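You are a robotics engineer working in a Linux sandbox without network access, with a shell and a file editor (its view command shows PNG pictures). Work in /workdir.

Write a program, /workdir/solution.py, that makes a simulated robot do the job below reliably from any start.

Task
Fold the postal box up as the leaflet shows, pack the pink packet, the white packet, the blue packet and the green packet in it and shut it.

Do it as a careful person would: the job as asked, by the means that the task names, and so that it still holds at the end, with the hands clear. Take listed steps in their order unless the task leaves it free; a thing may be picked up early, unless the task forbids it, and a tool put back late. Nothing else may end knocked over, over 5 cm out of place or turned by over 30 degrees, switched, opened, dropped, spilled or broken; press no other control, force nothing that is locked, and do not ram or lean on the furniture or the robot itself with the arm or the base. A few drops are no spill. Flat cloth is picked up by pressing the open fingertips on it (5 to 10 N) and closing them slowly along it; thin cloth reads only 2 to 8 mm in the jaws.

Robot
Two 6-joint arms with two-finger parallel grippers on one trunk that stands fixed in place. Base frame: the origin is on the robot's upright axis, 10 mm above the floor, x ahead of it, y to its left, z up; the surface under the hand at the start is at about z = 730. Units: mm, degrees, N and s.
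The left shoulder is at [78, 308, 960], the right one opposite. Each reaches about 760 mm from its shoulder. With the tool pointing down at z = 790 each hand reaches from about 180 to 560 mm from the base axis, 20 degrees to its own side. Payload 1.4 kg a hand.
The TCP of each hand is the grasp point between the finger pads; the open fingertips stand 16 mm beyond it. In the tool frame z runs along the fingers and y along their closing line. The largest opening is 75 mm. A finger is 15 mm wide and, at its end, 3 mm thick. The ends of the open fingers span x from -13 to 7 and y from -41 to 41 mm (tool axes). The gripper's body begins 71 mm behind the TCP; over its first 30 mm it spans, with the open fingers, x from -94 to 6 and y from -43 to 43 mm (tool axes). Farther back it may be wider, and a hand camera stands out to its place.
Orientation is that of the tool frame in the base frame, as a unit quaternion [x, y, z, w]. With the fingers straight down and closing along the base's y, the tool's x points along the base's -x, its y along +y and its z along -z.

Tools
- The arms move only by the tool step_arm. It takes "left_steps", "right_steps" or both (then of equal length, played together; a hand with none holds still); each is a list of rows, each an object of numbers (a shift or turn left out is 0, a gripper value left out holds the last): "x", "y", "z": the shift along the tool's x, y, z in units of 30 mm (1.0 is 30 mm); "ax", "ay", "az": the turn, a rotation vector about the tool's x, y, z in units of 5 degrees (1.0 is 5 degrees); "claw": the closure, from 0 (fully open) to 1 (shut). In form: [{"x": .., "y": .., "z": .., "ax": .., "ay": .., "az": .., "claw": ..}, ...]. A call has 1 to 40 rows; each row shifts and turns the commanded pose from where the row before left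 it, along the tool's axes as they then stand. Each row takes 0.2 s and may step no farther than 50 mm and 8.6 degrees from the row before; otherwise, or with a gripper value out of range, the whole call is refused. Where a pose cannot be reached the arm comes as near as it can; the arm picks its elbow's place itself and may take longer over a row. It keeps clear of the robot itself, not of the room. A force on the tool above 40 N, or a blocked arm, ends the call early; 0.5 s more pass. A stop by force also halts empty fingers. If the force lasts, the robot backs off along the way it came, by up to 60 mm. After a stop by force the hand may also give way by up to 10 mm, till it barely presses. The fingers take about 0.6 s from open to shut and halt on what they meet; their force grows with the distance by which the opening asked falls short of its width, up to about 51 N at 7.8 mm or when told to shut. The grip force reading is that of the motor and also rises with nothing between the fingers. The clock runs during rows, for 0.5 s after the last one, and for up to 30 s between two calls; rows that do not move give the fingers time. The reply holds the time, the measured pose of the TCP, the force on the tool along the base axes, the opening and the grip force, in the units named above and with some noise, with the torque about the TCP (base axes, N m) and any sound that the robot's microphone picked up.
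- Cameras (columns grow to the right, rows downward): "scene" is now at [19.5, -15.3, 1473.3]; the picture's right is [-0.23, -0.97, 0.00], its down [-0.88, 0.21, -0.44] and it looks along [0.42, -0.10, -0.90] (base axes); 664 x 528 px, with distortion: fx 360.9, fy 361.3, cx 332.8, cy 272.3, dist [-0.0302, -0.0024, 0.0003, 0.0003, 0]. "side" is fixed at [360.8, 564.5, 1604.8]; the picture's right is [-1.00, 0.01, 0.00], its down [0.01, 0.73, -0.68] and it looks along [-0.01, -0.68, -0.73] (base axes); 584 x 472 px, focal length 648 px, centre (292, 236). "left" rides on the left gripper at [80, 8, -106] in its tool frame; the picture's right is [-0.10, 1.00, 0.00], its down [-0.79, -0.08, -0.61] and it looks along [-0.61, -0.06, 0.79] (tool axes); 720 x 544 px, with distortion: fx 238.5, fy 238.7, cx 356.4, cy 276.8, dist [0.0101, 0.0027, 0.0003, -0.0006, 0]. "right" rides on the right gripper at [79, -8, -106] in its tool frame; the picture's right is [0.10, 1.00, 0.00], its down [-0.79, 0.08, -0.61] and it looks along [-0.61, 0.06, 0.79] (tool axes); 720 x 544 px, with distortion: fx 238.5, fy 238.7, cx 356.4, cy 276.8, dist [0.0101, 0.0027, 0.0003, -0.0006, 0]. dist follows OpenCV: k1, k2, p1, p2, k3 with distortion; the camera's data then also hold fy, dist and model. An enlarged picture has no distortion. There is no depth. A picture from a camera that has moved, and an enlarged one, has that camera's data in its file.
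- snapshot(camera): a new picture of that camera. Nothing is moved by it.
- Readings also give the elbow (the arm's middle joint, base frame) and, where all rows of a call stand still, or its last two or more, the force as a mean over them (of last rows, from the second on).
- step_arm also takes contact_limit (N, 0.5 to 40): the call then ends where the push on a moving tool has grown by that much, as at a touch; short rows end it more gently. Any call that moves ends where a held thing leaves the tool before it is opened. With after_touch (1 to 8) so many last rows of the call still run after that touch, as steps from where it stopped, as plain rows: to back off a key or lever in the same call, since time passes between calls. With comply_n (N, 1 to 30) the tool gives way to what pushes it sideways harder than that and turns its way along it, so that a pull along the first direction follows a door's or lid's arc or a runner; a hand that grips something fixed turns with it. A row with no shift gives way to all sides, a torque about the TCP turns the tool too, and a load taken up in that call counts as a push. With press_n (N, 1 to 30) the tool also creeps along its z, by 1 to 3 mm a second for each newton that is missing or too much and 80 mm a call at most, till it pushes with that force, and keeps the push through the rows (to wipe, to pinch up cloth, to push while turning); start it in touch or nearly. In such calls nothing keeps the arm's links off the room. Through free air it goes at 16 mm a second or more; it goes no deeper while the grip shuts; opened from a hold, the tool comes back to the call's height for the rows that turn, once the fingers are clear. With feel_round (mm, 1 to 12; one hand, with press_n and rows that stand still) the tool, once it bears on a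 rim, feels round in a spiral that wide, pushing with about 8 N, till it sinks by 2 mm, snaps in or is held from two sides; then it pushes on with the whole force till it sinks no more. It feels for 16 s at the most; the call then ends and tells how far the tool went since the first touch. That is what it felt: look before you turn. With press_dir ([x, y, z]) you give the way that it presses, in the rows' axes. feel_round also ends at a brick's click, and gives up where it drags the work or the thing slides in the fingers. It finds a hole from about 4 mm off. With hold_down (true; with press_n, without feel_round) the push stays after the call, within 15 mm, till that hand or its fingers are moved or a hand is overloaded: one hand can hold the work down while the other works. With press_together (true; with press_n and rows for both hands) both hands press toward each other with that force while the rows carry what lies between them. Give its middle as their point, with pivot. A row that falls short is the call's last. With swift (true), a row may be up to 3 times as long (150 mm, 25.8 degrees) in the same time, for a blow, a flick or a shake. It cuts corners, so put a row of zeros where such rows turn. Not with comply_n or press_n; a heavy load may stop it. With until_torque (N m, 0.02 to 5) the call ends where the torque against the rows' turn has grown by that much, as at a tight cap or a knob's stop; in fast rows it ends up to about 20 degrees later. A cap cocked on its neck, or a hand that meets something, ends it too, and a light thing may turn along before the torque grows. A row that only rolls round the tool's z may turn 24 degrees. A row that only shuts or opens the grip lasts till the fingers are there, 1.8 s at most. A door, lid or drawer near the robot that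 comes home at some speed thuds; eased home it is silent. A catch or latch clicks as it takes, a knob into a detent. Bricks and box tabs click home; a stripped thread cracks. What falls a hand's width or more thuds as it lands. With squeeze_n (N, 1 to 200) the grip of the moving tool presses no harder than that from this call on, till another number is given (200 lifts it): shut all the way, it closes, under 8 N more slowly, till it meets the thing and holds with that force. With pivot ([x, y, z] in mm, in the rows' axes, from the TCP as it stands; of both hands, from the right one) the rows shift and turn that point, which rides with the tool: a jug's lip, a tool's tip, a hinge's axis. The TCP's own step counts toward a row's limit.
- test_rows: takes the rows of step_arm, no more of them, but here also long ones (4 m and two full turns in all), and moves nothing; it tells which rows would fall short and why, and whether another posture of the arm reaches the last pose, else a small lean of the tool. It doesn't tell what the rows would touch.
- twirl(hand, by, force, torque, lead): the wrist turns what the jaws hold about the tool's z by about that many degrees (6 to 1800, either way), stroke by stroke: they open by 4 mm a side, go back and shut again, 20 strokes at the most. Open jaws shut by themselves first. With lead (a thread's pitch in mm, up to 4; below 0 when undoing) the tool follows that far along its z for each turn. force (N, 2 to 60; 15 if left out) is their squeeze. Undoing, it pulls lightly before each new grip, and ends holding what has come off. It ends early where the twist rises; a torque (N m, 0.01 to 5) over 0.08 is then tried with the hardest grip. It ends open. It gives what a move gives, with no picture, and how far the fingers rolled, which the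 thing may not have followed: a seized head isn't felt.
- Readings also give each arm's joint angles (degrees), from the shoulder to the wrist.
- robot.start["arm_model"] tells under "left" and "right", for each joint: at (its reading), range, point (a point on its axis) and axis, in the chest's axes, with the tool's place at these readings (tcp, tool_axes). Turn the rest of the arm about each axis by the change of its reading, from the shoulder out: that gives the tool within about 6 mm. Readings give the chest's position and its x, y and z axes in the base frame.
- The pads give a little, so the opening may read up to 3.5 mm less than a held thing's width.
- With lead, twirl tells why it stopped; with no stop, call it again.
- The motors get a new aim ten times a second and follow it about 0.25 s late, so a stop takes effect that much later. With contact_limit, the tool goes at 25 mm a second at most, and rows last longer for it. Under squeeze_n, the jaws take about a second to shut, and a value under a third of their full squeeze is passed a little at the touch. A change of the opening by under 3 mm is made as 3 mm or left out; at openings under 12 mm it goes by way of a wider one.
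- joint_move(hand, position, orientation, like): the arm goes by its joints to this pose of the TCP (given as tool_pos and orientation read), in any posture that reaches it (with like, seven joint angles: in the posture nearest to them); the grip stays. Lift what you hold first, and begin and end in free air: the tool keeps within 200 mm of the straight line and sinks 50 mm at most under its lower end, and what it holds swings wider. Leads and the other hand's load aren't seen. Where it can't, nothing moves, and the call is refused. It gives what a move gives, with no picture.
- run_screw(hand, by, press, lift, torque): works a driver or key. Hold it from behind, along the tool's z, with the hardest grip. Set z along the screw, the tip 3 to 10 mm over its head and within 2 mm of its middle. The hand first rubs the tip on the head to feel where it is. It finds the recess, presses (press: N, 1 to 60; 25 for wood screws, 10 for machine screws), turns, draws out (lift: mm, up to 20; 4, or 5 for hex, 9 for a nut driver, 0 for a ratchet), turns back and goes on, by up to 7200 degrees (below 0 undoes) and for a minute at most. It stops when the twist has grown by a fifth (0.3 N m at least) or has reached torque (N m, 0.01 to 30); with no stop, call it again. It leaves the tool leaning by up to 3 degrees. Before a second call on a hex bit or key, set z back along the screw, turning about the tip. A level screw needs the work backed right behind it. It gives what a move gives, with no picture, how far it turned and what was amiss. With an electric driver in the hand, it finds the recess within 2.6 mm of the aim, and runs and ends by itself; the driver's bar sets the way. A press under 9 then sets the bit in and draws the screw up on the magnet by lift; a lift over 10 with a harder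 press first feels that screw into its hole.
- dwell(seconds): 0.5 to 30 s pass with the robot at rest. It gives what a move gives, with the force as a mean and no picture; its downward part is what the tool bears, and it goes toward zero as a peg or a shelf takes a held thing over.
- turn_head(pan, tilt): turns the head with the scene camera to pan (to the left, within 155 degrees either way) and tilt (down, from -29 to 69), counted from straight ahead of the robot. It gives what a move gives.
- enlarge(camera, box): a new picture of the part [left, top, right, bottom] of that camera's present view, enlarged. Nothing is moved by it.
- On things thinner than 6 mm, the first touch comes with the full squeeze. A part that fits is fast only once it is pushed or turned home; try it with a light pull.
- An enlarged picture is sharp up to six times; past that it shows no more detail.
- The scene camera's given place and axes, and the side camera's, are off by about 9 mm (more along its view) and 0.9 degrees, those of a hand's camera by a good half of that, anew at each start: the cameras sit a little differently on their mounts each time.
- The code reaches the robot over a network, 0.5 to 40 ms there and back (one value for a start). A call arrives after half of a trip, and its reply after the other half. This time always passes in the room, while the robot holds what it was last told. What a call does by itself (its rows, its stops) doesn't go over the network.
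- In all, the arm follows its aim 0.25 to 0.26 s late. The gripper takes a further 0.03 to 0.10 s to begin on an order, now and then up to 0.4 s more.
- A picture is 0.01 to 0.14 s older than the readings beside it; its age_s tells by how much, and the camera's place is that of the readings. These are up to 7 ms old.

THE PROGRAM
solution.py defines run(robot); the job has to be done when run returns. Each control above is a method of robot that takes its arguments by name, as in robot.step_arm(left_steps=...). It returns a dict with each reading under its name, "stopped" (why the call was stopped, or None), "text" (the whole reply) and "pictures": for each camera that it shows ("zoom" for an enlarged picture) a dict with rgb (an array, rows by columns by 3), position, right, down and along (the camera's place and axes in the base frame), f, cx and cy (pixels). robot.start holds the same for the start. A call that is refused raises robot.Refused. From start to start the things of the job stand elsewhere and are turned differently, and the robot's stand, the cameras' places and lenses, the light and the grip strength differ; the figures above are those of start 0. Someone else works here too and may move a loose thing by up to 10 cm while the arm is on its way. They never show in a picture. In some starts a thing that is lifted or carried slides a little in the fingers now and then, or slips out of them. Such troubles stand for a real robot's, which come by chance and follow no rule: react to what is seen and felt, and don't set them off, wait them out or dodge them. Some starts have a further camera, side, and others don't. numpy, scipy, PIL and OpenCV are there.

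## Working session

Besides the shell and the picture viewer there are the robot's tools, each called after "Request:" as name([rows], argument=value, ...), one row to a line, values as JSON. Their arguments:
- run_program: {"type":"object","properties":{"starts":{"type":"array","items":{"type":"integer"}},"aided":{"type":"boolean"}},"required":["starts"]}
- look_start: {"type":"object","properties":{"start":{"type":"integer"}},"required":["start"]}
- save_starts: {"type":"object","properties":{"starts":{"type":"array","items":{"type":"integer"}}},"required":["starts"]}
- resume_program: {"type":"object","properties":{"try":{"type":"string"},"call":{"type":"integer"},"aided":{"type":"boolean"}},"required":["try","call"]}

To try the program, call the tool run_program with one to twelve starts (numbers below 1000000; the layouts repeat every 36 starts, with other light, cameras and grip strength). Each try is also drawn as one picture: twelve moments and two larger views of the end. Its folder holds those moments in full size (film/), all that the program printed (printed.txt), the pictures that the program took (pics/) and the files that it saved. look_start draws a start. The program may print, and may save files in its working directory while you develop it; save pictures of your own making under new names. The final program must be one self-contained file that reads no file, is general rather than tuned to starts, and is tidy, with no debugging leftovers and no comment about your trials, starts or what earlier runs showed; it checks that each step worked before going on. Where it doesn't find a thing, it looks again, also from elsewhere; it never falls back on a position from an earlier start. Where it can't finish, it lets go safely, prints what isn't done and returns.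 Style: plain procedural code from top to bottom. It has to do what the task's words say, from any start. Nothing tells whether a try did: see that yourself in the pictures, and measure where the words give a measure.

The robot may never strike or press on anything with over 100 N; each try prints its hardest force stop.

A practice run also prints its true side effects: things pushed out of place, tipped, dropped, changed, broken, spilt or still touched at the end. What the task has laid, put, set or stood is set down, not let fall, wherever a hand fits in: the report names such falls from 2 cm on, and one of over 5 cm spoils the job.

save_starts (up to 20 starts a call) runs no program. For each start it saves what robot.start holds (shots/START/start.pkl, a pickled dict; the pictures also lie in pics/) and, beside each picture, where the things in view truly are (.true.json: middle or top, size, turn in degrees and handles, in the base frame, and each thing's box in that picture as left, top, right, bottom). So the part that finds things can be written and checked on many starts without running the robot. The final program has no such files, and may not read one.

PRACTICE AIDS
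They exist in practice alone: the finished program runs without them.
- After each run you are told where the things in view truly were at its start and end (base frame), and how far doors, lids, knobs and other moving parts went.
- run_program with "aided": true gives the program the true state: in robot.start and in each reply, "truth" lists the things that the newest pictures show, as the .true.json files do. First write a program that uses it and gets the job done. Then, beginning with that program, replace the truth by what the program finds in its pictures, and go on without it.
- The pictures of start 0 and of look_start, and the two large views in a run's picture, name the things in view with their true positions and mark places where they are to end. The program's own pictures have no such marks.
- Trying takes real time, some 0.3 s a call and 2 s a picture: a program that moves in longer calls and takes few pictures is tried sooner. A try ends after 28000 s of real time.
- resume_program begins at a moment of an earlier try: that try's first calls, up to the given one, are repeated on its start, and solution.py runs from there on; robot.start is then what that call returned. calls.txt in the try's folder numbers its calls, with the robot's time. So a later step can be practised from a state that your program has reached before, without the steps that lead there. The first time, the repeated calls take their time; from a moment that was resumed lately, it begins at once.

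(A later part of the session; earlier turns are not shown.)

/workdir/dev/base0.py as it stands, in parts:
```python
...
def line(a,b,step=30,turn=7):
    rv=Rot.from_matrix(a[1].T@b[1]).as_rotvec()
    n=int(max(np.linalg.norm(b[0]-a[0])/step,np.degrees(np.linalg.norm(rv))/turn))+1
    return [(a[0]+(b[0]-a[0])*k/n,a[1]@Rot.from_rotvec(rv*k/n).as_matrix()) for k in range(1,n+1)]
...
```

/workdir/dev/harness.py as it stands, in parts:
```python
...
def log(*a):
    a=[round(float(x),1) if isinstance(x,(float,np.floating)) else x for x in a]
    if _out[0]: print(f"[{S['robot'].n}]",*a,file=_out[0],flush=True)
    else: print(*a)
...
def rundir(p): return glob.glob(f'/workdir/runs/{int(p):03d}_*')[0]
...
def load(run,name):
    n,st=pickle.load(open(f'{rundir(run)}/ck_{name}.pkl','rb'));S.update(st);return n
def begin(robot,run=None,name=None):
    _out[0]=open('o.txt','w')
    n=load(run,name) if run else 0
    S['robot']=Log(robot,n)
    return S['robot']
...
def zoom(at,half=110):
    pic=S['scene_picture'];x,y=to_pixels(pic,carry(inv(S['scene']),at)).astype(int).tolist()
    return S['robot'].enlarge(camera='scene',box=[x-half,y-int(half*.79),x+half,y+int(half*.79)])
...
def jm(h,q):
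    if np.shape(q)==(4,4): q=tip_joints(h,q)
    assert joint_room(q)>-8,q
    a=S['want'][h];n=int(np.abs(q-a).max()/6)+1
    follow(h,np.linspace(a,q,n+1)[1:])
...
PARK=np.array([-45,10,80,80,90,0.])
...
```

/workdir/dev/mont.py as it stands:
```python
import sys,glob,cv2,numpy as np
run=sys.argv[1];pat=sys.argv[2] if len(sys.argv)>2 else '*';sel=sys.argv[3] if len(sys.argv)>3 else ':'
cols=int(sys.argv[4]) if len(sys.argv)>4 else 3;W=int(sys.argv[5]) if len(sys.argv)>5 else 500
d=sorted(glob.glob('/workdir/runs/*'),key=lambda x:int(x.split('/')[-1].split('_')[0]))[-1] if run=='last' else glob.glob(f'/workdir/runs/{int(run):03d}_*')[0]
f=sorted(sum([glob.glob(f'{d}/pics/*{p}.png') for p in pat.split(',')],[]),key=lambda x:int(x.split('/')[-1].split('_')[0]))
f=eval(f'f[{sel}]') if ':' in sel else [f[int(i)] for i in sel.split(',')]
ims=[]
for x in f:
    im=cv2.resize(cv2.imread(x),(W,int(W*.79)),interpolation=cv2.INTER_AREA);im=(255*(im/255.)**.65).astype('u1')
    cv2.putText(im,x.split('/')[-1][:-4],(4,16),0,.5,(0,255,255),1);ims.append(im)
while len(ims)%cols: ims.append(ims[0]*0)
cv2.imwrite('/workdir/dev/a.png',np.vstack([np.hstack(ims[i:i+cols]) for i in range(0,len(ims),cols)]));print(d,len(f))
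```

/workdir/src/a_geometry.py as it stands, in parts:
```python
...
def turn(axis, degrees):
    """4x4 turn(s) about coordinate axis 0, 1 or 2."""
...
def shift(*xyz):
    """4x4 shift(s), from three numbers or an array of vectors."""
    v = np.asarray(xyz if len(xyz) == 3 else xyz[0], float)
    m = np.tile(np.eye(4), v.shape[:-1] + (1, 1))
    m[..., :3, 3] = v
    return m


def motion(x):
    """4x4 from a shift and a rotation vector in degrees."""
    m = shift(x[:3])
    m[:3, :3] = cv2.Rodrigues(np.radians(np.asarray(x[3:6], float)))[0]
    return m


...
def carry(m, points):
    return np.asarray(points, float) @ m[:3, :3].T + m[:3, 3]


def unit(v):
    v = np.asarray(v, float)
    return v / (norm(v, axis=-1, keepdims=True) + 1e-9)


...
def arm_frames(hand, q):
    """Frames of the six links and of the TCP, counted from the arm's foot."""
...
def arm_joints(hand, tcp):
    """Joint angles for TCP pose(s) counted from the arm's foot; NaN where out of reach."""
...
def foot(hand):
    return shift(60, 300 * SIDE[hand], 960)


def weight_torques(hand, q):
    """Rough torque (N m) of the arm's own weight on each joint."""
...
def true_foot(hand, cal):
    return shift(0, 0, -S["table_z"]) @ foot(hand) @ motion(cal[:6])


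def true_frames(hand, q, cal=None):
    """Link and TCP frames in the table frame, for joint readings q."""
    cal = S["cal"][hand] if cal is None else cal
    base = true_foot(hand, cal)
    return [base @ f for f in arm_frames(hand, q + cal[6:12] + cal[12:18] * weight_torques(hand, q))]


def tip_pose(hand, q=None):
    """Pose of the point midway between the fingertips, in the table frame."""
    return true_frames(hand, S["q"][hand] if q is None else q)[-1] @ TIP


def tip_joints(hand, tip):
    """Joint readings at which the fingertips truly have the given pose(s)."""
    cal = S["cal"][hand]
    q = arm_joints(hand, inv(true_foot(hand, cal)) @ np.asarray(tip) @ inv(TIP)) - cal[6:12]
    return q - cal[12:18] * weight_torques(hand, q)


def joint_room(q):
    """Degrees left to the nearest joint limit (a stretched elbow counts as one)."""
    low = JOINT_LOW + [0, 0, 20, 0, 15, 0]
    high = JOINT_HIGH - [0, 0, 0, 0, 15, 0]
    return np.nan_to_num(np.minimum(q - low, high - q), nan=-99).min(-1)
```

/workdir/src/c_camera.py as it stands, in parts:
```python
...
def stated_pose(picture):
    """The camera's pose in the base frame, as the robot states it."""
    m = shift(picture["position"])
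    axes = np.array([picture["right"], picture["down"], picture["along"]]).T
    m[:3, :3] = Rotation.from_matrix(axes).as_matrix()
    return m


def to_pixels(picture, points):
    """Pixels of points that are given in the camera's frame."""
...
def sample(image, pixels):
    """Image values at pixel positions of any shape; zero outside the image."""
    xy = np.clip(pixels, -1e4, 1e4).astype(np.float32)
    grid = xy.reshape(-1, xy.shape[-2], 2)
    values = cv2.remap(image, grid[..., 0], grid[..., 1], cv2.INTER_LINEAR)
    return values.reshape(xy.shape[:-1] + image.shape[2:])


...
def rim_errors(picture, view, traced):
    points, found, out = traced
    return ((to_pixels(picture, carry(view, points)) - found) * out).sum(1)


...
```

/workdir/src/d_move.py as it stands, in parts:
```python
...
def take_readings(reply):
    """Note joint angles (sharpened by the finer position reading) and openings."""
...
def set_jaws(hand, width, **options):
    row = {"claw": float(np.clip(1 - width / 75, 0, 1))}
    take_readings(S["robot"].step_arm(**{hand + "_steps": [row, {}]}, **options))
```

```bash
cd /workdir && dev/o; python3 dev/mont.py last zoom 1: 7 300
```

```text
/workdir/runs/012_start25
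[11] left 261 [ 8.6 -4.6 -1. ] 13.5 [ 0.1 -0.7  0.7  0.   0.   0.1]
[14] left 205 [-9.  -0.8 -3.5] 13.1 [ 0.   0.1 -0.   0.   0.  -0. ]
[17] left 176 [0.4 3.7 2. ] 13.9 [ 0.   0.2  0.1  0.1 -0.2  0.1]
[20] left 225 [ 0.5 -1.4  0.2] 14.9 [-0.   0.1 -0.4  0.3  0.4  0.2]
[23] left 157 [1.5 0.2 0. ] 15.3 [-0.1  0.1  0.1 -0.8 -0.2 -0.3]
[26] left 169 [-0.6 -0.6  0.4] 15.9 [ 0.1  0.3 -0.3  0.5  0.2  0.1]
[29] left 237 [-1.4 -1.2  0.3] 17.0 [-0.2  0.2 -0.3  0.4  0.4 -0.6]
[32] left 161 [ 0.5  1.5 -0.3] 17.3 [-0.   0.   0.   0.1  0.1 -0.1]
[35] left 223 [0.4 1.  0.1] 19.5 [-0.   0.1  0.2  0.3 -0.  -0. ]
[38] left 191 [-0.3 -1.8 -0.5] 21.9 [ 0.   0.5  0.   0.8  0.4 -0.2]
[41] left 169 [ 0.9  0.8 -0.1] 21.8 [ 0.1  0.5 -0.7  0.3  0.1 -0.2]
[44] left 239 [-0.3  1.2 -0.2] 29.2 [ 0.1 -0.2 -0.   0.3  0.2 -0. ]
[47] left 126 [-0.6 -2.3 -0.5] 29.3 [-0.  -0.   0.1 -0.1 -0.1  0.1]
[50] left 132 [ 5.2  3.7 -4.3] 47.6 [ 0.3  0.4 -1.4  0.3  0.5  0. ]
[50] [-7.07, 3.38, 1.83, 0.13, -1.1, -0.73, 0.0, 0.82, -0.19, -2.91, 0.67, 1.41, 0.0, 0.02, 0.13, 0.31, 0.87, 0.0, 0.17, 1.03, 8.65, 0.52, 0.04, -0.01]
[54] right 194 [8.7 2.4 3.5] 14.7 [ 0.2 -0.1  0.9 -0.3  0.1  0.3]
[57] right 219 [-2.9  3.7  0.8] 14.9 [-0.1 -0.1  0.8 -0.7 -0.1  0.1]
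[60] right 135 [ 0.8 -1.2 -0.7] 14.8 [ 0.3 -0.5  0.4 -0.   0.3  0.2]
[63] right 223 [-2.   1.8 -2.5] 15.5 [-0.1  0.3 -0.   0.2 -0.2  0.2]
[66] right 236 [0.3 1.2 1.1] 17.2 [ 0.2 -0.1  0.3 -0.5  0.1  0.1]
[69] right 148 [ 0.6 -1.3 -0. ] 19.1 [ 0.2  0.1  0.2 -0.1  0.   0.2]
[72] right 143 [ 1.6 -0.7  0.9] 18.8 [ 0.   0.2 -0.4  0.1  0.   0.2]
[75] right 195 [-1.3  1.1 -0.3] 19.0 [-0.2 -0.2  0.5 -0.1  0.   0.1]
[78] right 109 [-0.8 -0.6  0.5] 18.8 [ 0.1  0.3  0.   0.4 -0.1 -0.1]
[81] right 185 [-1.1  0.3 -0.8] 24.4 [ 0.2 -0.3  0.5 -0.2  0.4  0.6]
[84] right 105 [ 0.9 -1.3  0.3] 24.7 [-0.  -0.  -0.4  0.5  0.1  0.1]
[87] right 146 [-1.1  1.6 -0.5] 24.3 [ 0.1  0.4 -0.2  0.1  0.1 -0.1]
[90] right 108 [-0.5  1.2  0.2] 24.1 [-0.1  0.7 -1.4  0.5  0.3  0. ]
[93] right 161 [ 0.4 -1.3 -0.6] 24.9 [0.  0.5 0.1 0.1 0.  0.1]
[93] [-3.51, 6.15, -0.37, 0.1, -1.01, -0.72, -0.0, 0.48, 0.08, -0.87, -0.61, -4.39, 0.0, 0.02, 0.13, 0.25, 1.52, 0.0, -0.89, 3.61, 4.87, -0.06, -0.24, -0.25]
[94] CHECKPOINT cal
[97] [-20, 15, 100, 35, 90, 0] [ 414.4 -430.1  250.9]
/workdir/runs/012_start25 1
```

View /workdir/dev/a.png

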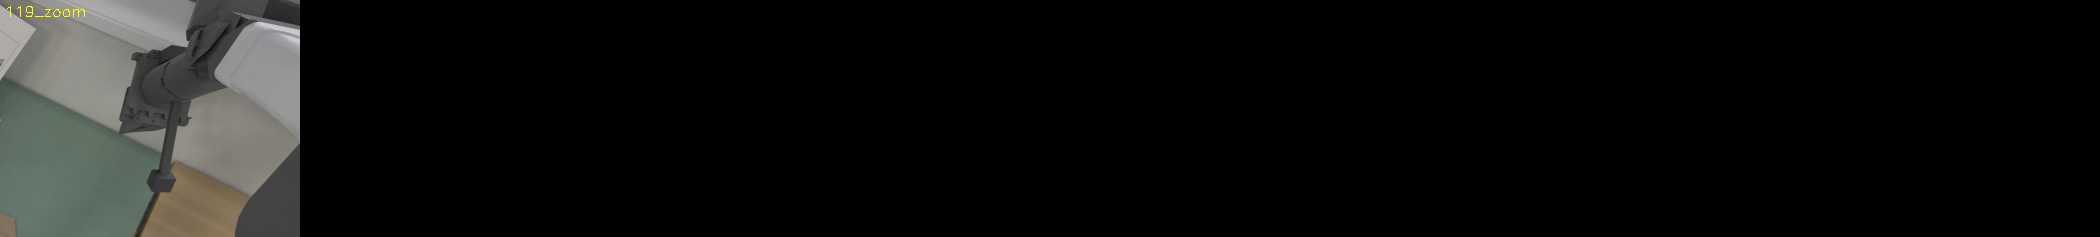

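```bash
cd /workdir && cat > dev/t.py <<'E'
exec(open('/workdir/dev/harness.py').read())
np.set_printoptions(precision=2)
load(12,'cal')
for h in SIDE:
    sights=S['sights'][h];qs=np.array([s[0] for s in sights]);tq=weight_torques(h,qs)
    print(np.c_[qs,tq[:,1:5]])
    def model(p,extra):
        cal=CAL_MEAN+p[:24]
        q=qs+cal[6:12]+cal[12:18]*tq+extra
        return true_foot(h,cal)@arm_frames(h,q)[-1]@S['mount'][h]@motion(cal[18:24])
    n=len(qs)
    for name,k,sp,f in (('none',0,1,lambda x:0),('scale',6,.02,lambda x:(qs-[0,0,90,0,90,0])*x),('backlash',6,1,lambda x:np.tanh(tq/.05)*x),
                     ('sin',12,1,lambda x:np.sin(np.radians(qs))*x[:6]+np.cos(np.radians(qs))*x[6:]),('free',6*n,.15,lambda x:x.reshape(n,6))):
        SP=CAL_SPREAD*3
        def err(x):
            C=inv(model(x[:24]*SP,f(x[24:]*sp)))
            return np.concatenate([rim_errors(s[1],c@s[3],s[2])/.3 for c,s in zip(C,sights)]+[x])
        r=least_squares(err,np.zeros(24+k),method='lm')
        print(h,name,.3*np.sqrt(np.mean(r.fun[:-len(r.x)]**2)),CAL_MEAN+r.x[:24]*SP,'\n',(r.x[24:]*sp).reshape(-1,6)*(100 if name=='scale' else 1))
E
python3 dev/t.py
```

```text
[[  22.82    2.9   143.33    9.22   64.99   45.      4.42    4.02    0.56    0.22]
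 [  48.16   39.37   84.04   58.06   94.52  -63.69    9.37    4.36   -0.06   -0.09]
 [  47.32   18.57  118.43   38.54  120.8    61.29    6.53    4.01    0.08   -0.2 ]
 [  17.27   34.84   90.82   72.79   61.42 -107.2     8.43    3.91   -0.45    0.17]
 [  50.61   53.34   60.62   56.46  122.31   32.49   11.15    4.81    0.19   -0.22]
 [  45.01   11.87  127.82   29.93  121.7    70.59    5.67    4.05    0.24   -0.2 ]
 [  15.39   36.05  128.01   -0.58   37.37   34.1     7.29    2.64    0.32    0.38]
 [  27.96   53.82   54.55   70.85   88.22   73.19   11.06    4.68    0.      0.07]
 [  45.22   21.4   113.59   12.99   86.49  -36.9     7.65    4.77    0.75   -0.01]
 [   9.25   23.14  114.98   15.41   68.01    5.5     7.58    4.47    0.6     0.16]
 [  24.15   37.38   84.43   41.54   78.78   43.7     9.64    4.85    0.38    0.13]
 [  29.18    3.21  129.69   44.79   70.51  -92.5     4.61    4.17    0.06    0.1 ]
 [  17.13   55.83   62.13   65.82   88.49   57.7    10.96    4.42   -0.13    0.06]
 [  22.74   76.62   31.98   50.96   45.41   43.91   12.79    5.1     0.42    0.34]]
left none 0.8779264693624067 [-5.53  1.95  1.53 -0.35 -1.53 -0.56  0.    0.49  0.73 -2.84  0.73  1.26  0.    0.07  0.03  0.46  1.99  0.   -0.09 -0.16  9.41  0.57  0.03  0.  ] 
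 []
left scale 0.7130735887896883 [-4.2   0.15  4.11 -0.19 -1.31 -0.47 -0.    1.07  1.65 -4.68  0.69  1.18  0.   -0.14  0.03  1.38  5.36  0.   -0.69 -0.16  9.02  0.69  0.02  0.03] 
 [[-0.22  2.41  0.1   1.89  2.41 -0.01]]
left backlash 0.8337842820977865 [-5.32  1.44  0.19 -0.45 -1.72 -0.57  0.    0.37  0.81 -2.78  0.73  1.29  0.    0.09  0.01  0.34  1.27  0.   -0.24  0.61  9.04  0.6   0.05  0.03] 
 [[0.   0.03 0.08 0.07 0.22 0.  ]]
left sin 0.6111698247196358 [-5.58  1.45  1.93 -0.   -0.94 -5.45  0.    0.13  2.33 -3.43  1.04  1.03  0.    0.14 -0.26  1.56 -3.29  0.   -0.42 -0.9  11.43  0.45  0.02  0.02] 
 [[-2.86 -1.25  0.14  0.65 -0.41 -0.06]
 [-4.4  -0.86  0.23 -0.14  2.28  0.02]]
left free 0.1412822892748996 [-6.59  4.15  1.79 -0.01 -1.03 -0.78  0.    0.22  0.38 -3.01  0.78  1.45  0.    0.05  0.07  0.36  1.05  0.   -0.47 -0.13 10.12  0.62  0.1   0.07] 
 [[-0.04  0.03 -0.06  0.02  0.05 -0.06]
 [-0.12 -0.11  0.13 -0.07 -0.11  0.03]
 [ 0.17  0.08 -0.06  0.02 -0.06 -0.06]
 [ 0.11 -0.02 -0.1  -0.06  0.02  0.01]
 [-0.06 -0.02  0.04  0.06  0.08  0.04]
 [ 0.23  0.07 -0.04 -0.01  0.01 -0.13]
 [ 0.16 -0.04  0.03 -0.   -0.05 -0.04]
 [-0.06 -0.12  0.08  0.07 -0.01 -0.01]
 [-0.08 -0.01  0.03  0.    0.05  0.01]
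 [ 0.16  0.03 -0.03 -0.05 -0.02 -0.08]
 [-0.06 -0.09 -0.01  0.09  0.05  0.02]
 [-0.12  0.01 -0.06  0.1   0.09  0.11]
 [ 0.21 -0.1   0.07 -0.01 -0.08  0.02]
 [-0.49  0.29 -0.03 -0.16 -0.    0.15]]
[[ 45.9   14.65 133.51   0.09  94.9   32.9    6.1    4.1    0.74  -0.01]
 [ 17.83   7.26 143.69   2.87  69.6   -4.1    4.78   3.79   0.59   0.15]
 [ 47.22  44.03  82.39  21.68  90.59  24.1   10.57   5.08   0.74   0.02]
 [ 49.66  41.94  95.29  45.17 112.2  -75.21   9.12   3.84  -0.08  -0.23]
 [ -7.1   16.12 132.3   23.59  50.71  15.8    5.67   3.48   0.13   0.31]
 [ 53.68  34.72 100.67  28.47  97.91 -26.2    8.86   4.36   0.36  -0.09]
 [ 59.73  47.73  62.57  51.65 104.62 -24.01  10.92   5.07   0.4   -0.14]
 [ 35.12  26.03  99.42  43.1   75.54 -11.31   8.07   4.6    0.24   0.11]
 [ 35.43  40.69 103.63  18.52  55.78  31.6    9.08   3.93   0.36   0.28]
 [ 18.38   6.92 151.02 -12.09  66.91  56.7    4.48   3.53   0.78   0.19]
 [ 57.91  36.99 114.83  -4.18 125.11 -36.5    8.59   3.84   0.7   -0.26]
 [ 44.11  25.77 113.78   3.48  84.51  65.6    8.12   4.68   0.87   0.08]
 [ 30.68  43.98  93.01   9.41  87.8   65.5   10.22   4.73   0.8    0.06]
 [ 43.79  31.52  99.23  32.11 121.2   16.2    8.68   4.55   0.37  -0.22]]
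right none 0.5098506739265956 [-3.    7.33  0.43 -0.16 -0.91 -0.76 -0.   -0.25  0.66 -0.87 -0.71 -4.35  0.    0.05  0.06  0.27  1.15  0.   -1.17  2.62  5.56 -0.   -0.26 -0.25] 
 []
right scale 0.4568642164401423 [-4.53  6.31  1.46 -0.18 -0.87 -0.52 -0.    0.76  0.05 -1.   -0.68 -4.35  0.   -0.03  0.09  0.42  0.1   0.   -1.31  2.22  5.41 -0.16 -0.24 -0.24] 
 [[-0.57  0.36 -0.1   0.32 -0.74 -0.09]]
right backlash 0.46742324913905225 [-3.32  7.4   0.55 -0.2  -0.92 -0.79 -0.   -0.22  0.64 -0.85 -0.72 -4.38  0.    0.05  0.03  0.22  1.65  0.   -1.26  2.54  5.64 -0.02 -0.24 -0.23] 
 [[ 0.   -0.02  0.07  0.06 -0.12  0.  ]]
right sin 0.42924557106448047 [-3.95  6.31  0.86 -0.07 -0.88 -0.68  0.    0.03 -0.25 -0.67 -0.29 -4.23  0.   -0.13  0.29 -0.12 -0.3   0.   -1.22  2.49  5.6  -0.13 -0.27 -0.26] 
 [[-0.23  1.64 -0.38 -0.3  -0.4  -0.09]
 [ 0.11  0.81  0.18  0.14  0.62 -0.2 ]]
right free 0.14474153465291287 [-3.85  6.51  0.54 -0.15 -0.77 -0.76 -0.    0.23  0.16 -0.82 -0.6  -4.39  0.    0.02  0.07  0.34  1.18  0.   -1.07  2.28  4.84 -0.08 -0.21 -0.21] 
 [[-0.05 -0.05 -0.06  0.01  0.05 -0.02]
 [ 0.14 -0.01 -0.05 -0.02  0.01  0.12]
 [-0.11 -0.05  0.05 -0.02  0.03 -0.  ]
 [-0.06  0.08  0.01 -0.03 -0.04  0.1 ]
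 [ 0.11  0.04 -0.02  0.07 -0.09 -0.08]
 [-0.13 -0.03  0.02  0.01 -0.1   0.03]
 [-0.11  0.    0.    0.07 -0.06 -0.05]
 [ 0.18  0.01 -0.03  0.02  0.04 -0.03]
 [-0.01 -0.02  0.03 -0.06 -0.01 -0.12]
 [ 0.04  0.04  0.   -0.04 -0.01 -0.1 ]
 [-0.09 -0.    0.01 -0.05  0.03  0.14]
 [ 0.14  0.01  0.01  0.03  0.16 -0.07]
 [ 0.04 -0.03  0.01  0.06 -0.04  0.01]
 [-0.1   0.03  0.03 -0.06  0.02  0.05]]
```

```bash
cd /workdir && cat > dev/t.py <<'E'
exec(open('/workdir/dev/harness.py').read())
np.set_printoptions(precision=2)
load(12,'cal')
for h in SIDE:
    sights=S['sights'][h];qs=np.array([s[0] for s in sights])
    print({k:v for k,v in sights[0][1].items() if k!='rgb'})
    q2=np.array([arm_joints(h,inv(foot(h))@stated_pose(s[1])@inv(S['mount'][h])) for s in sights])
    print(q2-qs)
    for qs in (qs,q2):
      tq=weight_torques(h,qs)
      dr=np.clip(np.diff(np.vstack([PARK,qs]),axis=0)/.3,-1,1)
      def model(p,extra):
        cal=CAL_MEAN+p[:24]
        q=qs+cal[6:12]+cal[12:18]*tq+extra
        return true_foot(h,cal)@arm_frames(h,q)[-1]@S['mount'][h]@motion(cal[18:24])
      n=len(qs)
      for name,k,sp,f in (('dir',6,.3,lambda x:dr*x),('free',6*n+6,.05,lambda x:x[6:].reshape(n,6)+dr*x[:6]*10)):
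        SP=CAL_SPREAD*3
        def err(x):
            C=inv(model(x[:24]*SP,f(x[24:]*sp)))
            return np.concatenate([rim_errors(s[1],c@s[3],s[2])/.3 for c,s in zip(C,sights)]+[x])
        r=least_squares(err,np.zeros(24+k),method='lm')
        print(h,name,.3*np.sqrt(np.mean(r.fun[:-len(r.x)]**2)),CAL_MEAN+r.x[:24]*SP,'\n',(r.x[24:]*sp).reshape(-1,6)[:(1 if qs is not q2 else 99)])
E
python3 dev/t.py
```

```text
{'position': array([181.4, 140.6, 928. ]), 'right': array([-0.13,  0.82, -0.56]), 'down': array([0.66, 0.5 , 0.57]), 'along': array([ 0.74, -0.29, -0.6 ]), 'f': 238.5, 'cx': 356.4, 'cy': 276.8, 'fy': 238.7, 'dist': array([ 0.01,  0.  ,  0.  , -0.  ,  0.  ]), 'model': 'radial', 'age_s': 0.1}
[[ 0.05 -0.05  0.15 -0.29 -0.03 -0.  ]
 [-0.03  0.09  0.04 -0.08  0.08 -0.02]
 [-0.06 -0.02  0.12 -0.25 -0.02 -0.02]
 [ 0.01 -0.06  0.19 -0.18  0.08 -0.02]
 [-0.03 -0.04  0.19 -0.23  0.02 -0.01]
 [ 0.05 -0.    0.12 -0.27  0.   -0.06]
 [ 0.06 -0.08  0.16 -0.37 -0.03  0.08]
 [ 0.02 -0.23  0.5  -0.49  0.01 -0.  ]
 [ 0.    0.05  0.07 -0.06  0.03 -0.1 ]
 [ 0.02  0.01  0.12 -0.21 -0.08  0.01]
 [-0.01 -0.13  0.25 -0.25 -0.04 -0.01]
 [ 0.03  0.08  0.11 -0.19  0.13  0.05]
 [ 0.03 -0.12  0.26 -0.3  -0.02  0.05]
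 [ 0.02 -0.2   0.44 -0.41 -0.1   0.12]]
left dir 0.5459754846514037 [-6.42  3.25  0.02  0.06 -1.06 -0.72  0.   -0.11  0.46 -2.77  0.68  1.35  0.    0.09  0.02  0.5   0.79  0.    0.02  0.97  8.97  0.58  0.04  0.01] 
 [[-0.21 -0.09  0.    0.06 -0.08 -0.08]]
left free 0.14420819740568103 [-6.49  3.95  1.31 -0.09 -1.07 -0.8   0.    0.07  0.56 -3.02  0.82  1.44  0.    0.07  0.03  0.51  1.07  0.   -0.45  0.2   9.77  0.6   0.12  0.08] 
 [[-0.02 -0.01 -0.    0.   -0.   -0.01]]
left dir 0.5756417783067592 [-6.13  3.04 -0.59  0.05 -0.88 -0.73  0.   -0.31  0.52 -2.62  0.7   1.35  0.    0.09 -0.    0.43  0.65  0.   -0.01  1.71  8.55  0.55  0.14  0.09] 
 [[-0.2  -0.09  0.    0.04 -0.1  -0.08]]
left free 0.14407354225524097 [-6.42  4.1   0.91 -0.08 -0.9  -0.82  0.   -0.13  0.52 -2.78  0.83  1.46  0.    0.09  0.    0.48  1.01  0.   -0.46  0.57  9.6   0.56  0.2   0.15] 
 [[-0.02 -0.01 -0.    0.   -0.01 -0.01]
 [ 0.11  0.06 -0.04  0.01 -0.01  0.02]
 [-0.   -0.05  0.05  0.01 -0.04 -0.03]
 [ 0.02  0.01  0.02  0.03  0.01 -0.03]
 [-0.04  0.   -0.08 -0.09  0.02  0.02]
 [ 0.02 -0.01  0.04  0.05  0.04 -0.01]
 [ 0.02  0.03 -0.    0.02 -0.03 -0.04]
 [ 0.01 -0.    0.04  0.01 -0.09 -0.04]
 [ 0.04 -0.08  0.02  0.07 -0.01  0.02]
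 [ 0.03 -0.08  0.01  0.01 -0.02 -0.04]
 [-0.    0.04 -0.03 -0.01 -0.01 -0.04]
 [ 0.06  0.01 -0.01 -0.04  0.04  0.03]
 [ 0.02 -0.04  0.01  0.04  0.04  0.01]
 [-0.01 -0.08 -0.    0.01 -0.04  0.06]
 [-0.29  0.17 -0.02 -0.13  0.1   0.07]]
{'position': array([194.1, -82.5, 864.4]), 'right': array([-0.34,  0.92,  0.18]), 'down': array([ 0.4 , -0.03,  0.92]), 'along': array([ 0.85,  0.38, -0.36]), 'f': 238.5, 'cx': 356.4, 'cy': 276.8, 'fy': 238.7, 'dist': array([ 0.01,  0.  ,  0.  , -0.  ,  0.  ]), 'model': 'radial', 'age_s': 0.07}
[[-0.02  0.01 -0.03  0.05  0.03 -0.11]
 [ 0.08 -0.03 -0.01  0.04  0.16  0.02]
 [ 0.03  0.07 -0.06  0.07  0.02 -0.09]
 [ 0.   -0.    0.13 -0.26  0.21 -0.1 ]
 [ 0.08  0.04 -0.05  0.1   0.06 -0.1 ]
 [ 0.03  0.03  0.05 -0.06  0.24 -0.05]
 [ 0.01  0.    0.07 -0.06  0.23 -0.07]
 [ 0.06  0.08 -0.11  0.04  0.15 -0.04]
 [ 0.02  0.08 -0.13  0.14  0.06 -0.21]
 [ 0.05  0.18 -0.07 -0.04 -0.08 -0.15]
 [-0.02  0.09 -0.06 -0.11  0.19 -0.02]
 [-0.01  0.07 -0.15  0.15 -0.07 -0.09]
 [-0.01  0.05 -0.04  0.05 -0.07 -0.04]
 [-0.02  0.06 -0.07  0.05  0.06 -0.02]]
right dir 0.2510322687199847 [-4.09  6.58  0.12 -0.08 -0.84 -0.79 -0.    0.02  0.37 -0.7  -0.65 -4.41  0.    0.04  0.03  0.26  1.2   0.   -0.95  2.53  5.36 -0.04 -0.25 -0.26] 
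 [[-0.07 -0.03 -0.04 -0.03  0.02 -0.08]]
right free 0.14568886541902637 [-4.25  6.4   0.08 -0.13 -0.78 -0.77 -0.    0.12  0.17 -0.65 -0.61 -4.4   0.    0.03  0.04  0.32  0.95  0.   -1.05  2.42  5.01 -0.12 -0.23 -0.23] 
 [[-0.01 -0.   -0.   -0.   -0.   -0.01]]
right dir 0.30288119325031154 [-4.64  6.85  0.46 -0.17 -0.76 -0.86 -0.    0.17  0.11 -0.61 -0.71 -4.39  0.    0.02  0.07  0.2   1.22  0.   -0.98  2.41  5.33 -0.19 -0.21 -0.21] 
 [[-0.05 -0.03 -0.04 -0.03  0.04 -0.08]]
right free 0.14599725562895824 [-4.56  6.55  0.4  -0.18 -0.69 -0.82 -0.    0.24 -0.02 -0.61 -0.63 -4.38  0.    0.02  0.07  0.4   0.9   0.   -1.04  2.43  5.05 -0.29 -0.16 -0.18] 
 [[-0.01 -0.   -0.   -0.   -0.   -0.01]
 [ 0.01  0.02 -0.04 -0.03  0.    0.04]
 [ 0.02  0.05 -0.03 -0.05  0.   -0.03]
 [-0.05 -0.03 -0.01  0.01  0.01  0.03]
 [ 0.01  0.02 -0.   -0.01  0.    0.01]
 [ 0.05  0.03  0.    0.01 -0.06  0.  ]
 [-0.02  0.01 -0.   -0.01 -0.03 -0.01]
 [-0.01  0.02  0.01  0.02 -0.04  0.04]
 [ 0.01 -0.01  0.01  0.    0.03 -0.04]
 [ 0.09  0.01  0.03  0.01 -0.02 -0.05]
 [-0.08 -0.08  0.01  0.01  0.05 -0.  ]
 [-0.02 -0.01  0.01  0.    0.01  0.01]
 [ 0.02 -0.03  0.    0.    0.04 -0.02]
 [-0.02 -0.03 -0.01  0.03  0.   -0.01]
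 [-0.    0.02  0.03  0.   -0.    0.01]]
```

```bash
cd /workdir && cat > solution.py <<'E'
exec(open('/workdir/dev/harness.py').read())
def run(robot):
    robot=begin(robot,12,'cal')
    h='right';out=[]
    cam=S['scene'][:3,3]
    p=np.array([430,-40,330.]);d=unit(p-cam);z=unit(np.array([.6,.8,.3])-d*(d@[.6,.8,.3]))
    for w in (0,75):
        set_jaws(h,w)
        for roll in (0,45,90,-90):
            R=np.eye(4);R[:3,:3]=np.array([-d,np.cross(z,-d),z]).T
            T=shift(p)@R@turn(2,roll)@shift(0,0,80)
            q=tip_joints(h,T);log(roll,q)
            if joint_room(q)<0: continue
            jm(h,q);take_readings(robot.dwell(seconds=.5))
            t=tip_pose(h)
            out.append((w,roll,S['q'][h],zoom(carry(t,[0,0,-110]),130)['pictures']['zoom'],zoom(carry(t,[-20,0,-45]),56)['pictures']['zoom'],robot.snapshot(camera=h)['pictures'][h]))
    pickle.dump(out,open('hand.pkl','wb'))
E
```

```text
(no output)
```

Request:
resume_program(try="012_start25", call=94, aided=true)

```text
start 25: the program ran to its end; ended at 167 s after 12 calls; force stops 0; side effects: none; picture: runs/013_start25/film.png
truly, at the start (base frame, mm): postal box middle [399.0, -1.0, 736.0], turned 151.0 degrees; packet middle [579.0, 335.0, 748.0], turned -2.0 degrees; postal box inside top [398.0, -2.0, 738.0], turned 151.0 degrees; packet middle [517.0, 255.0, 744.0], turned 3.0 degrees; packet middle [587.0, 162.0, 745.0], turned -153.0 degrees; packet middle [694.0, 255.0, 749.0], turned -61.0 degrees; postal box back wall middle [344.0, -103.0, 736.0], turned to -0.0 degrees (shut 90.0, open 0.0); postal box right back ear middle [229.0, -40.0, 736.0], turned to 0.0 degrees (shut 90.0, open 0.0); postal box lid middle [291.0, -200.0, 736.0],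 turned to 0.0 degrees (shut 90.0, open 0.0); postal box right side middle [284.0, 61.0, 736.0], turned to 0.0 degrees (shut 90.0, open 0.0); postal box right lid wing middle [183.0, -145.0, 736.0], turned to 0.0 degrees (shut 90.0, open 0.0); postal box left back ear middle [459.0, -164.0, 736.0], turned to 0.0 degrees (shut 90.0, open 0.0); postal box left side middle [514.0, -63.0, 736.0], turned to 0.0 degrees (shut 90.0, open 0.0); postal box right front ear middle [340.0, 165.0, 736.0], turned to -0.0 degrees (shut 90.0, open 0.0); postal box left lid wing middle [395.0, -260.0, 736.0], turned to 0.0 degrees (shut 90.0, open 0.0); postal box front wall middle [454.0, 101.0, 736.0], turned to -0.0 degrees (shut 90.0, open 0.0)
truly, at the end (base frame, mm): postal box middle [399.0, -1.0, 736.0], turned 151.0 degrees; packet middle [579.0, 335.0, 748.0], turned -2.0 degrees; postal box inside top [398.0, -2.0, 738.0], turned 151.0 degrees; packet middle [517.0, 255.0, 744.0], turned 3.0 degrees; packet middle [587.0, 162.0, 745.0], turned -153.0 degrees; packet middle [694.0, 255.0, 749.0], turned -61.0 degrees; postal box left side middle [514.0, -63.0, 736.0], turned to 0.0 degrees (shut 90.0, open 0.0); postal box front wall middle [454.0, 101.0, 736.0], turned to -0.0 degrees (shut 90.0, open 0.0); postal box left front ear middle [570.0, 40.0, 736.0], turned to -0.0 degrees (shut 90.0, open 0.0); postal box wall top middle [467.0, 125.0, 736.0], turned to -0.0 degrees (shut 90.0, open 0.0); postal box inner wall middle [480.0, 148.0, 736.0], turned to 0.0 degrees (shut 90.0, open 0.0); postal box back wall middle [344.0, -103.0, 736.0], turned to -0.0 degrees (shut 90.0, open 0.0); postal box left back ear middle [459.0, -164.0, 736.0], turned to 0.0 degrees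 (shut 90.0, open 0.0); postal box leaflet middle [721.0, -131.0, 867.0], turned -140.0 degrees; postal box right side middle [284.0, 61.0, 736.0], turned to 0.0 degrees (shut 90.0, open 0.0); postal box right front ear middle [340.0, 165.0, 736.0], turned to -0.0 degrees (shut 90.0, open 0.0)
truly, parts that move: postal box back wall turns from 90 (shut) to 0 (open) degrees: -0 at the start, -0 to -0 on the way, -0 at the end; postal box right back ear turns from 90 (shut) to 0 (open) degrees: 0 at the start, 0 to 0 on the way, 0 at the end; postal box lid turns from 90 (shut) to 0 (open) degrees: 0 at the start, 0 to 0 on the way, 0 at the end; postal box right side turns from 90 (shut) to 0 (open) degrees: 0 at the start, 0 to 0 on the way, 0 at the end; postal box right lid wing turns from 90 (shut) to 0 (open) degrees: 0 at the start, 0 to 0 on the way, 0 at the end; postal box left back ear turns from 90 (shut) to 0 (open) degrees: 0 at the start, 0 to 0 on the way, 0 at the end; postal box left side turns from 90 (shut) to 0 (open) degrees: 0 at the start, 0 to 0 on the way, 0 at the end; postal box right front ear turns from 90 (shut) to 0 (open) degrees: -0 at the start, -0 to -0 on the way, -0 at the end
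```

```bash
cd /workdir && dev/o; python3 dev/mont.py last zoom -16: 4 500
```

```text
/workdir/runs/013_start25
[95] 0 [ 26.4  38.9 119.9 -95.8  61.1 160.4]
[95] 45 [  30.8   38.6  123.7  -98.3   65.  -156.8]
[95] 90 [  34.4   33.   128.9  -97.2   68.2 -113.5]
[95] -90 [ 23.5  26.8 122.8 -87.4  58.5  71.9]
[101] 0 [ 26.4  38.9 119.9 -95.8  61.1 160.4]
[101] 45 [  30.8   38.6  123.7  -98.3   65.  -156.8]
[101] 90 [  34.4   33.   128.9  -97.2   68.2 -113.5]
[101] -90 [ 23.5  26.8 122.8 -87.4  58.5  71.9]
/workdir/runs/013_start25 4
```

View /workdir/dev/a.png

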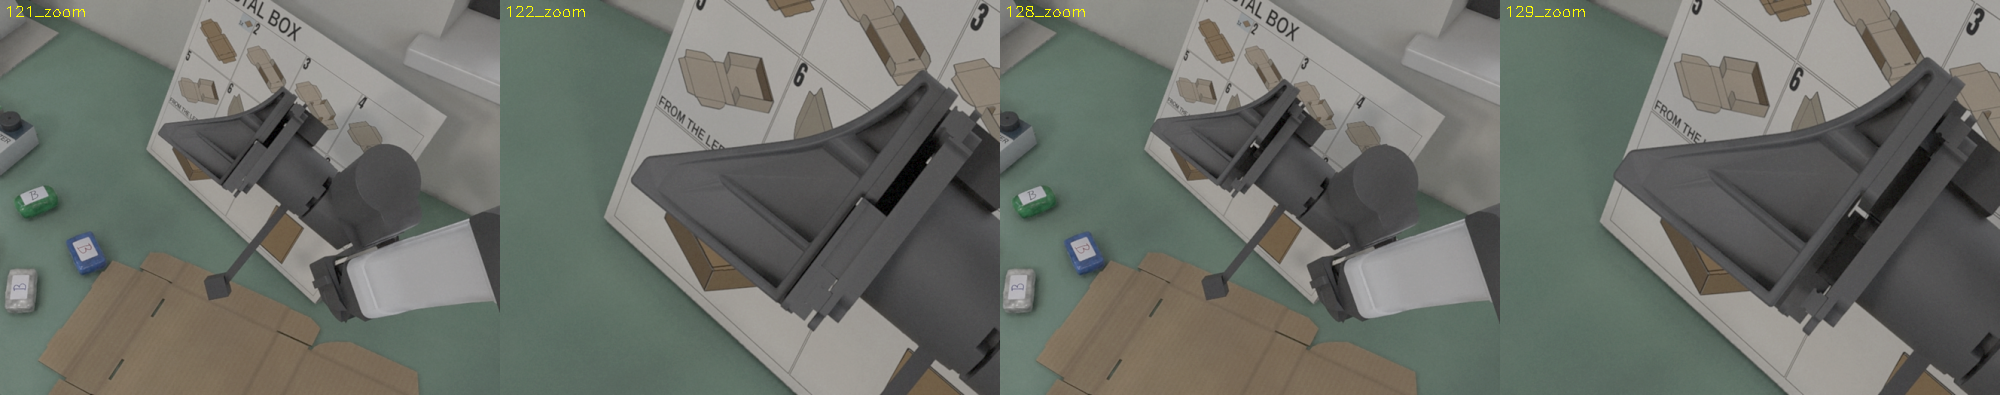

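```bash
cd /workdir && cat > solution.py <<'E'
exec(open('/workdir/dev/harness.py').read())
def run(robot):
    robot=begin(robot,12,'cal')
    h='right';out=[]
    cam=S['scene'][:3,3];rng=np.random.default_rng(0)
    poses=[]
    for roll in (0,180,90,-90):
        for k in range(4000):
            p=np.array([rng.uniform(330,520),rng.uniform(-200,100),rng.uniform(150,400)]);d=unit(p-cam);z=rng.normal(size=3);z=unit(z-d*(d@z))
            R=np.eye(4);R[:3,:3]=np.array([-d,np.cross(z,-d),z]).T
            T=shift(p)@R@turn(2,roll)@shift(0,0,30)
            q=tip_joints(h,T)
            if joint_room(q)>4 and true_frames(h,q)[3][2,3]>300: poses.append((roll,q));log(roll,q,p);break
    for roll,q in poses:
        jm(h,q)
        for w in (0,75):
            set_jaws(h,w)
            t=tip_pose(h)
            out.append((w,roll,S['q'][h],robot.snapshot(camera='scene')['pictures']['scene'],zoom(carry(t,[-20,0,-55]),60)['pictures']['zoom'],robot.snapshot(camera=h)['pictures'][h]))
    pickle.dump(out,open('hand.pkl','wb'))
E
cat > dev/t.py <<'E'
exec(open('/workdir/dev/harness.py').read())
load(12,'cal');ims=[]
for w,roll,q,sc,z,hp in pickle.load(open(rundir(14)+'/hand.pkl','rb')):
    if abs(roll)==90 and w: continue
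    T=inv(S['scene'])@tip_pose('right',q);k=3
    a,b=np.meshgrid(np.arange(-110,110,1/k),np.arange(-240,15,1/k))
    P=np.stack([a,0*a,b] if abs(roll)==90 else [0*a,a,b],-1)
    im=sample(z['rgb'],to_pixels(z,carry(T,P)));im2=sample(sc['rgb'],to_pixels(sc,carry(T,P)))
    im=np.where(im.sum(-1,keepdims=True)>0,im,im2)
    im=(255*(im[...,::-1]/255.)**.55).astype('u1').copy()
    for x in range(-100,110,20): cv2.line(im,((x+110)*k,0),((x+110)*k,9999),(0,255,255) if x==0 else (200,120,0),1);cv2.putText(im,str(x),((x+110)*k,12),0,.4,(0,0,255))
    for y in range(-220,10,20): cv2.line(im,(0,(y+240)*k),(9999,(y+240)*k),(0,255,255) if y==0 else (200,120,0),1);cv2.putText(im,str(y),(0,(y+240)*k),0,.4,(0,0,255))
    cv2.putText(im,f'{w} {roll}',(60,40),0,.7,(0,0,255));ims.append(im)
while len(ims)%3: ims.append(ims[0]*0)
cv2.imwrite('dev/a.png',np.vstack([np.hstack(ims[i:i+3]) for i in range(0,len(ims),3)]))
E
```

```text
(no output)
```

Request:
resume_program(try="012_start25", call=94)

```text
start 25: the program ran to its end; ended at 189 s after 36 calls; force stops 0; side effects: none; picture: runs/014_start25/film.png
truly, at the start (base frame, mm): postal box middle [399.0, -1.0, 736.0], turned 151.0 degrees; packet middle [579.0, 335.0, 748.0], turned -2.0 degrees; postal box inside top [398.0, -2.0, 738.0], turned 151.0 degrees; packet middle [517.0, 255.0, 744.0], turned 3.0 degrees; packet middle [587.0, 162.0, 745.0], turned -153.0 degrees; packet middle [694.0, 255.0, 749.0], turned -61.0 degrees; postal box back wall middle [344.0, -103.0, 736.0], turned to -0.0 degrees (shut 90.0, open 0.0); postal box right back ear middle [229.0, -40.0, 736.0], turned to 0.0 degrees (shut 90.0, open 0.0); postal box lid middle [291.0, -200.0, 736.0], turned to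 0.0 degrees (shut 90.0, open 0.0); postal box right side middle [284.0, 61.0, 736.0], turned to 0.0 degrees (shut 90.0, open 0.0); postal box right lid wing middle [183.0, -145.0, 736.0], turned to 0.0 degrees (shut 90.0, open 0.0); postal box left back ear middle [459.0, -164.0, 736.0], turned to 0.0 degrees (shut 90.0, open 0.0); postal box left side middle [514.0, -63.0, 736.0], turned to 0.0 degrees (shut 90.0, open 0.0); postal box right front ear middle [340.0, 165.0, 736.0], turned to -0.0 degrees (shut 90.0, open 0.0); postal box left lid wing middle [395.0, -260.0, 736.0], turned to 0.0 degrees (shut 90.0, open 0.0); postal box front wall middle [454.0, 101.0, 736.0], turned to -0.0 degrees (shut 90.0, open 0.0)
truly, at the end (base frame, mm): postal box middle [399.0, -1.0, 736.0], turned 151.0 degrees; packet middle [579.0, 335.0, 748.0], turned -2.0 degrees; postal box inside top [398.0, -2.0, 738.0], turned 151.0 degrees; packet middle [517.0, 255.0, 744.0], turned 3.0 degrees; packet middle [587.0, 162.0, 745.0], turned -153.0 degrees; packet middle [694.0, 255.0, 749.0], turned -61.0 degrees; postal box left front ear middle [570.0, 40.0, 736.0], turned to -0.0 degrees (shut 90.0, open 0.0); postal box front wall middle [454.0, 101.0, 736.0], turned to -0.0 degrees (shut 90.0, open 0.0); postal box wall top middle [467.0, 125.0, 736.0], turned to -0.0 degrees (shut 90.0, open 0.0); postal box left side middle [514.0, -63.0, 736.0], turned to 0.0 degrees (shut 90.0, open 0.0); postal box inner wall middle [480.0, 148.0, 736.0], turned to 0.0 degrees (shut 90.0, open 0.0); postal box leaflet middle [721.0, -131.0, 867.0], turned -140.0 degrees; postal box right front ear middle [340.0, 165.0, 736.0], turned to -0.0 degrees (shut 90.0, open 0.0); postal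 box left back ear middle [459.0, -164.0, 736.0], turned to 0.0 degrees (shut 90.0, open 0.0); postal box back wall middle [344.0, -103.0, 736.0], turned to -0.0 degrees (shut 90.0, open 0.0); postal box right side middle [284.0, 61.0, 736.0], turned to 0.0 degrees (shut 90.0, open 0.0)
truly, parts that move: postal box back wall turns from 90 (shut) to 0 (open) degrees: -0 at the start, -0 to -0 on the way, -0 at the end; postal box right back ear turns from 90 (shut) to 0 (open) degrees: 0 at the start, 0 to 0 on the way, 0 at the end; postal box lid turns from 90 (shut) to 0 (open) degrees: 0 at the start, 0 to 0 on the way, 0 at the end; postal box right side turns from 90 (shut) to 0 (open) degrees: 0 at the start, 0 to 0 on the way, 0 at the end; postal box right lid wing turns from 90 (shut) to 0 (open) degrees: 0 at the start, 0 to 0 on the way, 0 at the end; postal box left back ear turns from 90 (shut) to 0 (open) degrees: 0 at the start, 0 to 0 on the way, 0 at the end; postal box left side turns from 90 (shut) to 0 (open) degrees: 0 at the start, 0 to 0 on the way, 0 at the end; postal box right front ear turns from 90 (shut) to 0 (open) degrees: -0 at the start, -0 to -0 on the way, -0 at the end
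```

```bash
cd /workdir && dev/o; python3 dev/t.py
```

```text
/workdir/runs/014_start25
[94] 0 [  6.7  30.1 102.2  68.5  21.1  45. ] [ 344.5 -110.3  249. ]
[94] 180 [ 10.3   6.2 122.4 -50.9  27.2 -36. ] [475.1 -97.7 383.9]
[94] 90 [  42.2   12.8  131.1  -71.6   40.5 -112.7] [334.7  77.8 398.4]
[94] -90 [ 20.   39.4  86.1 -56.7  25.1  64.4] [498.9  24.9 350.7]
```

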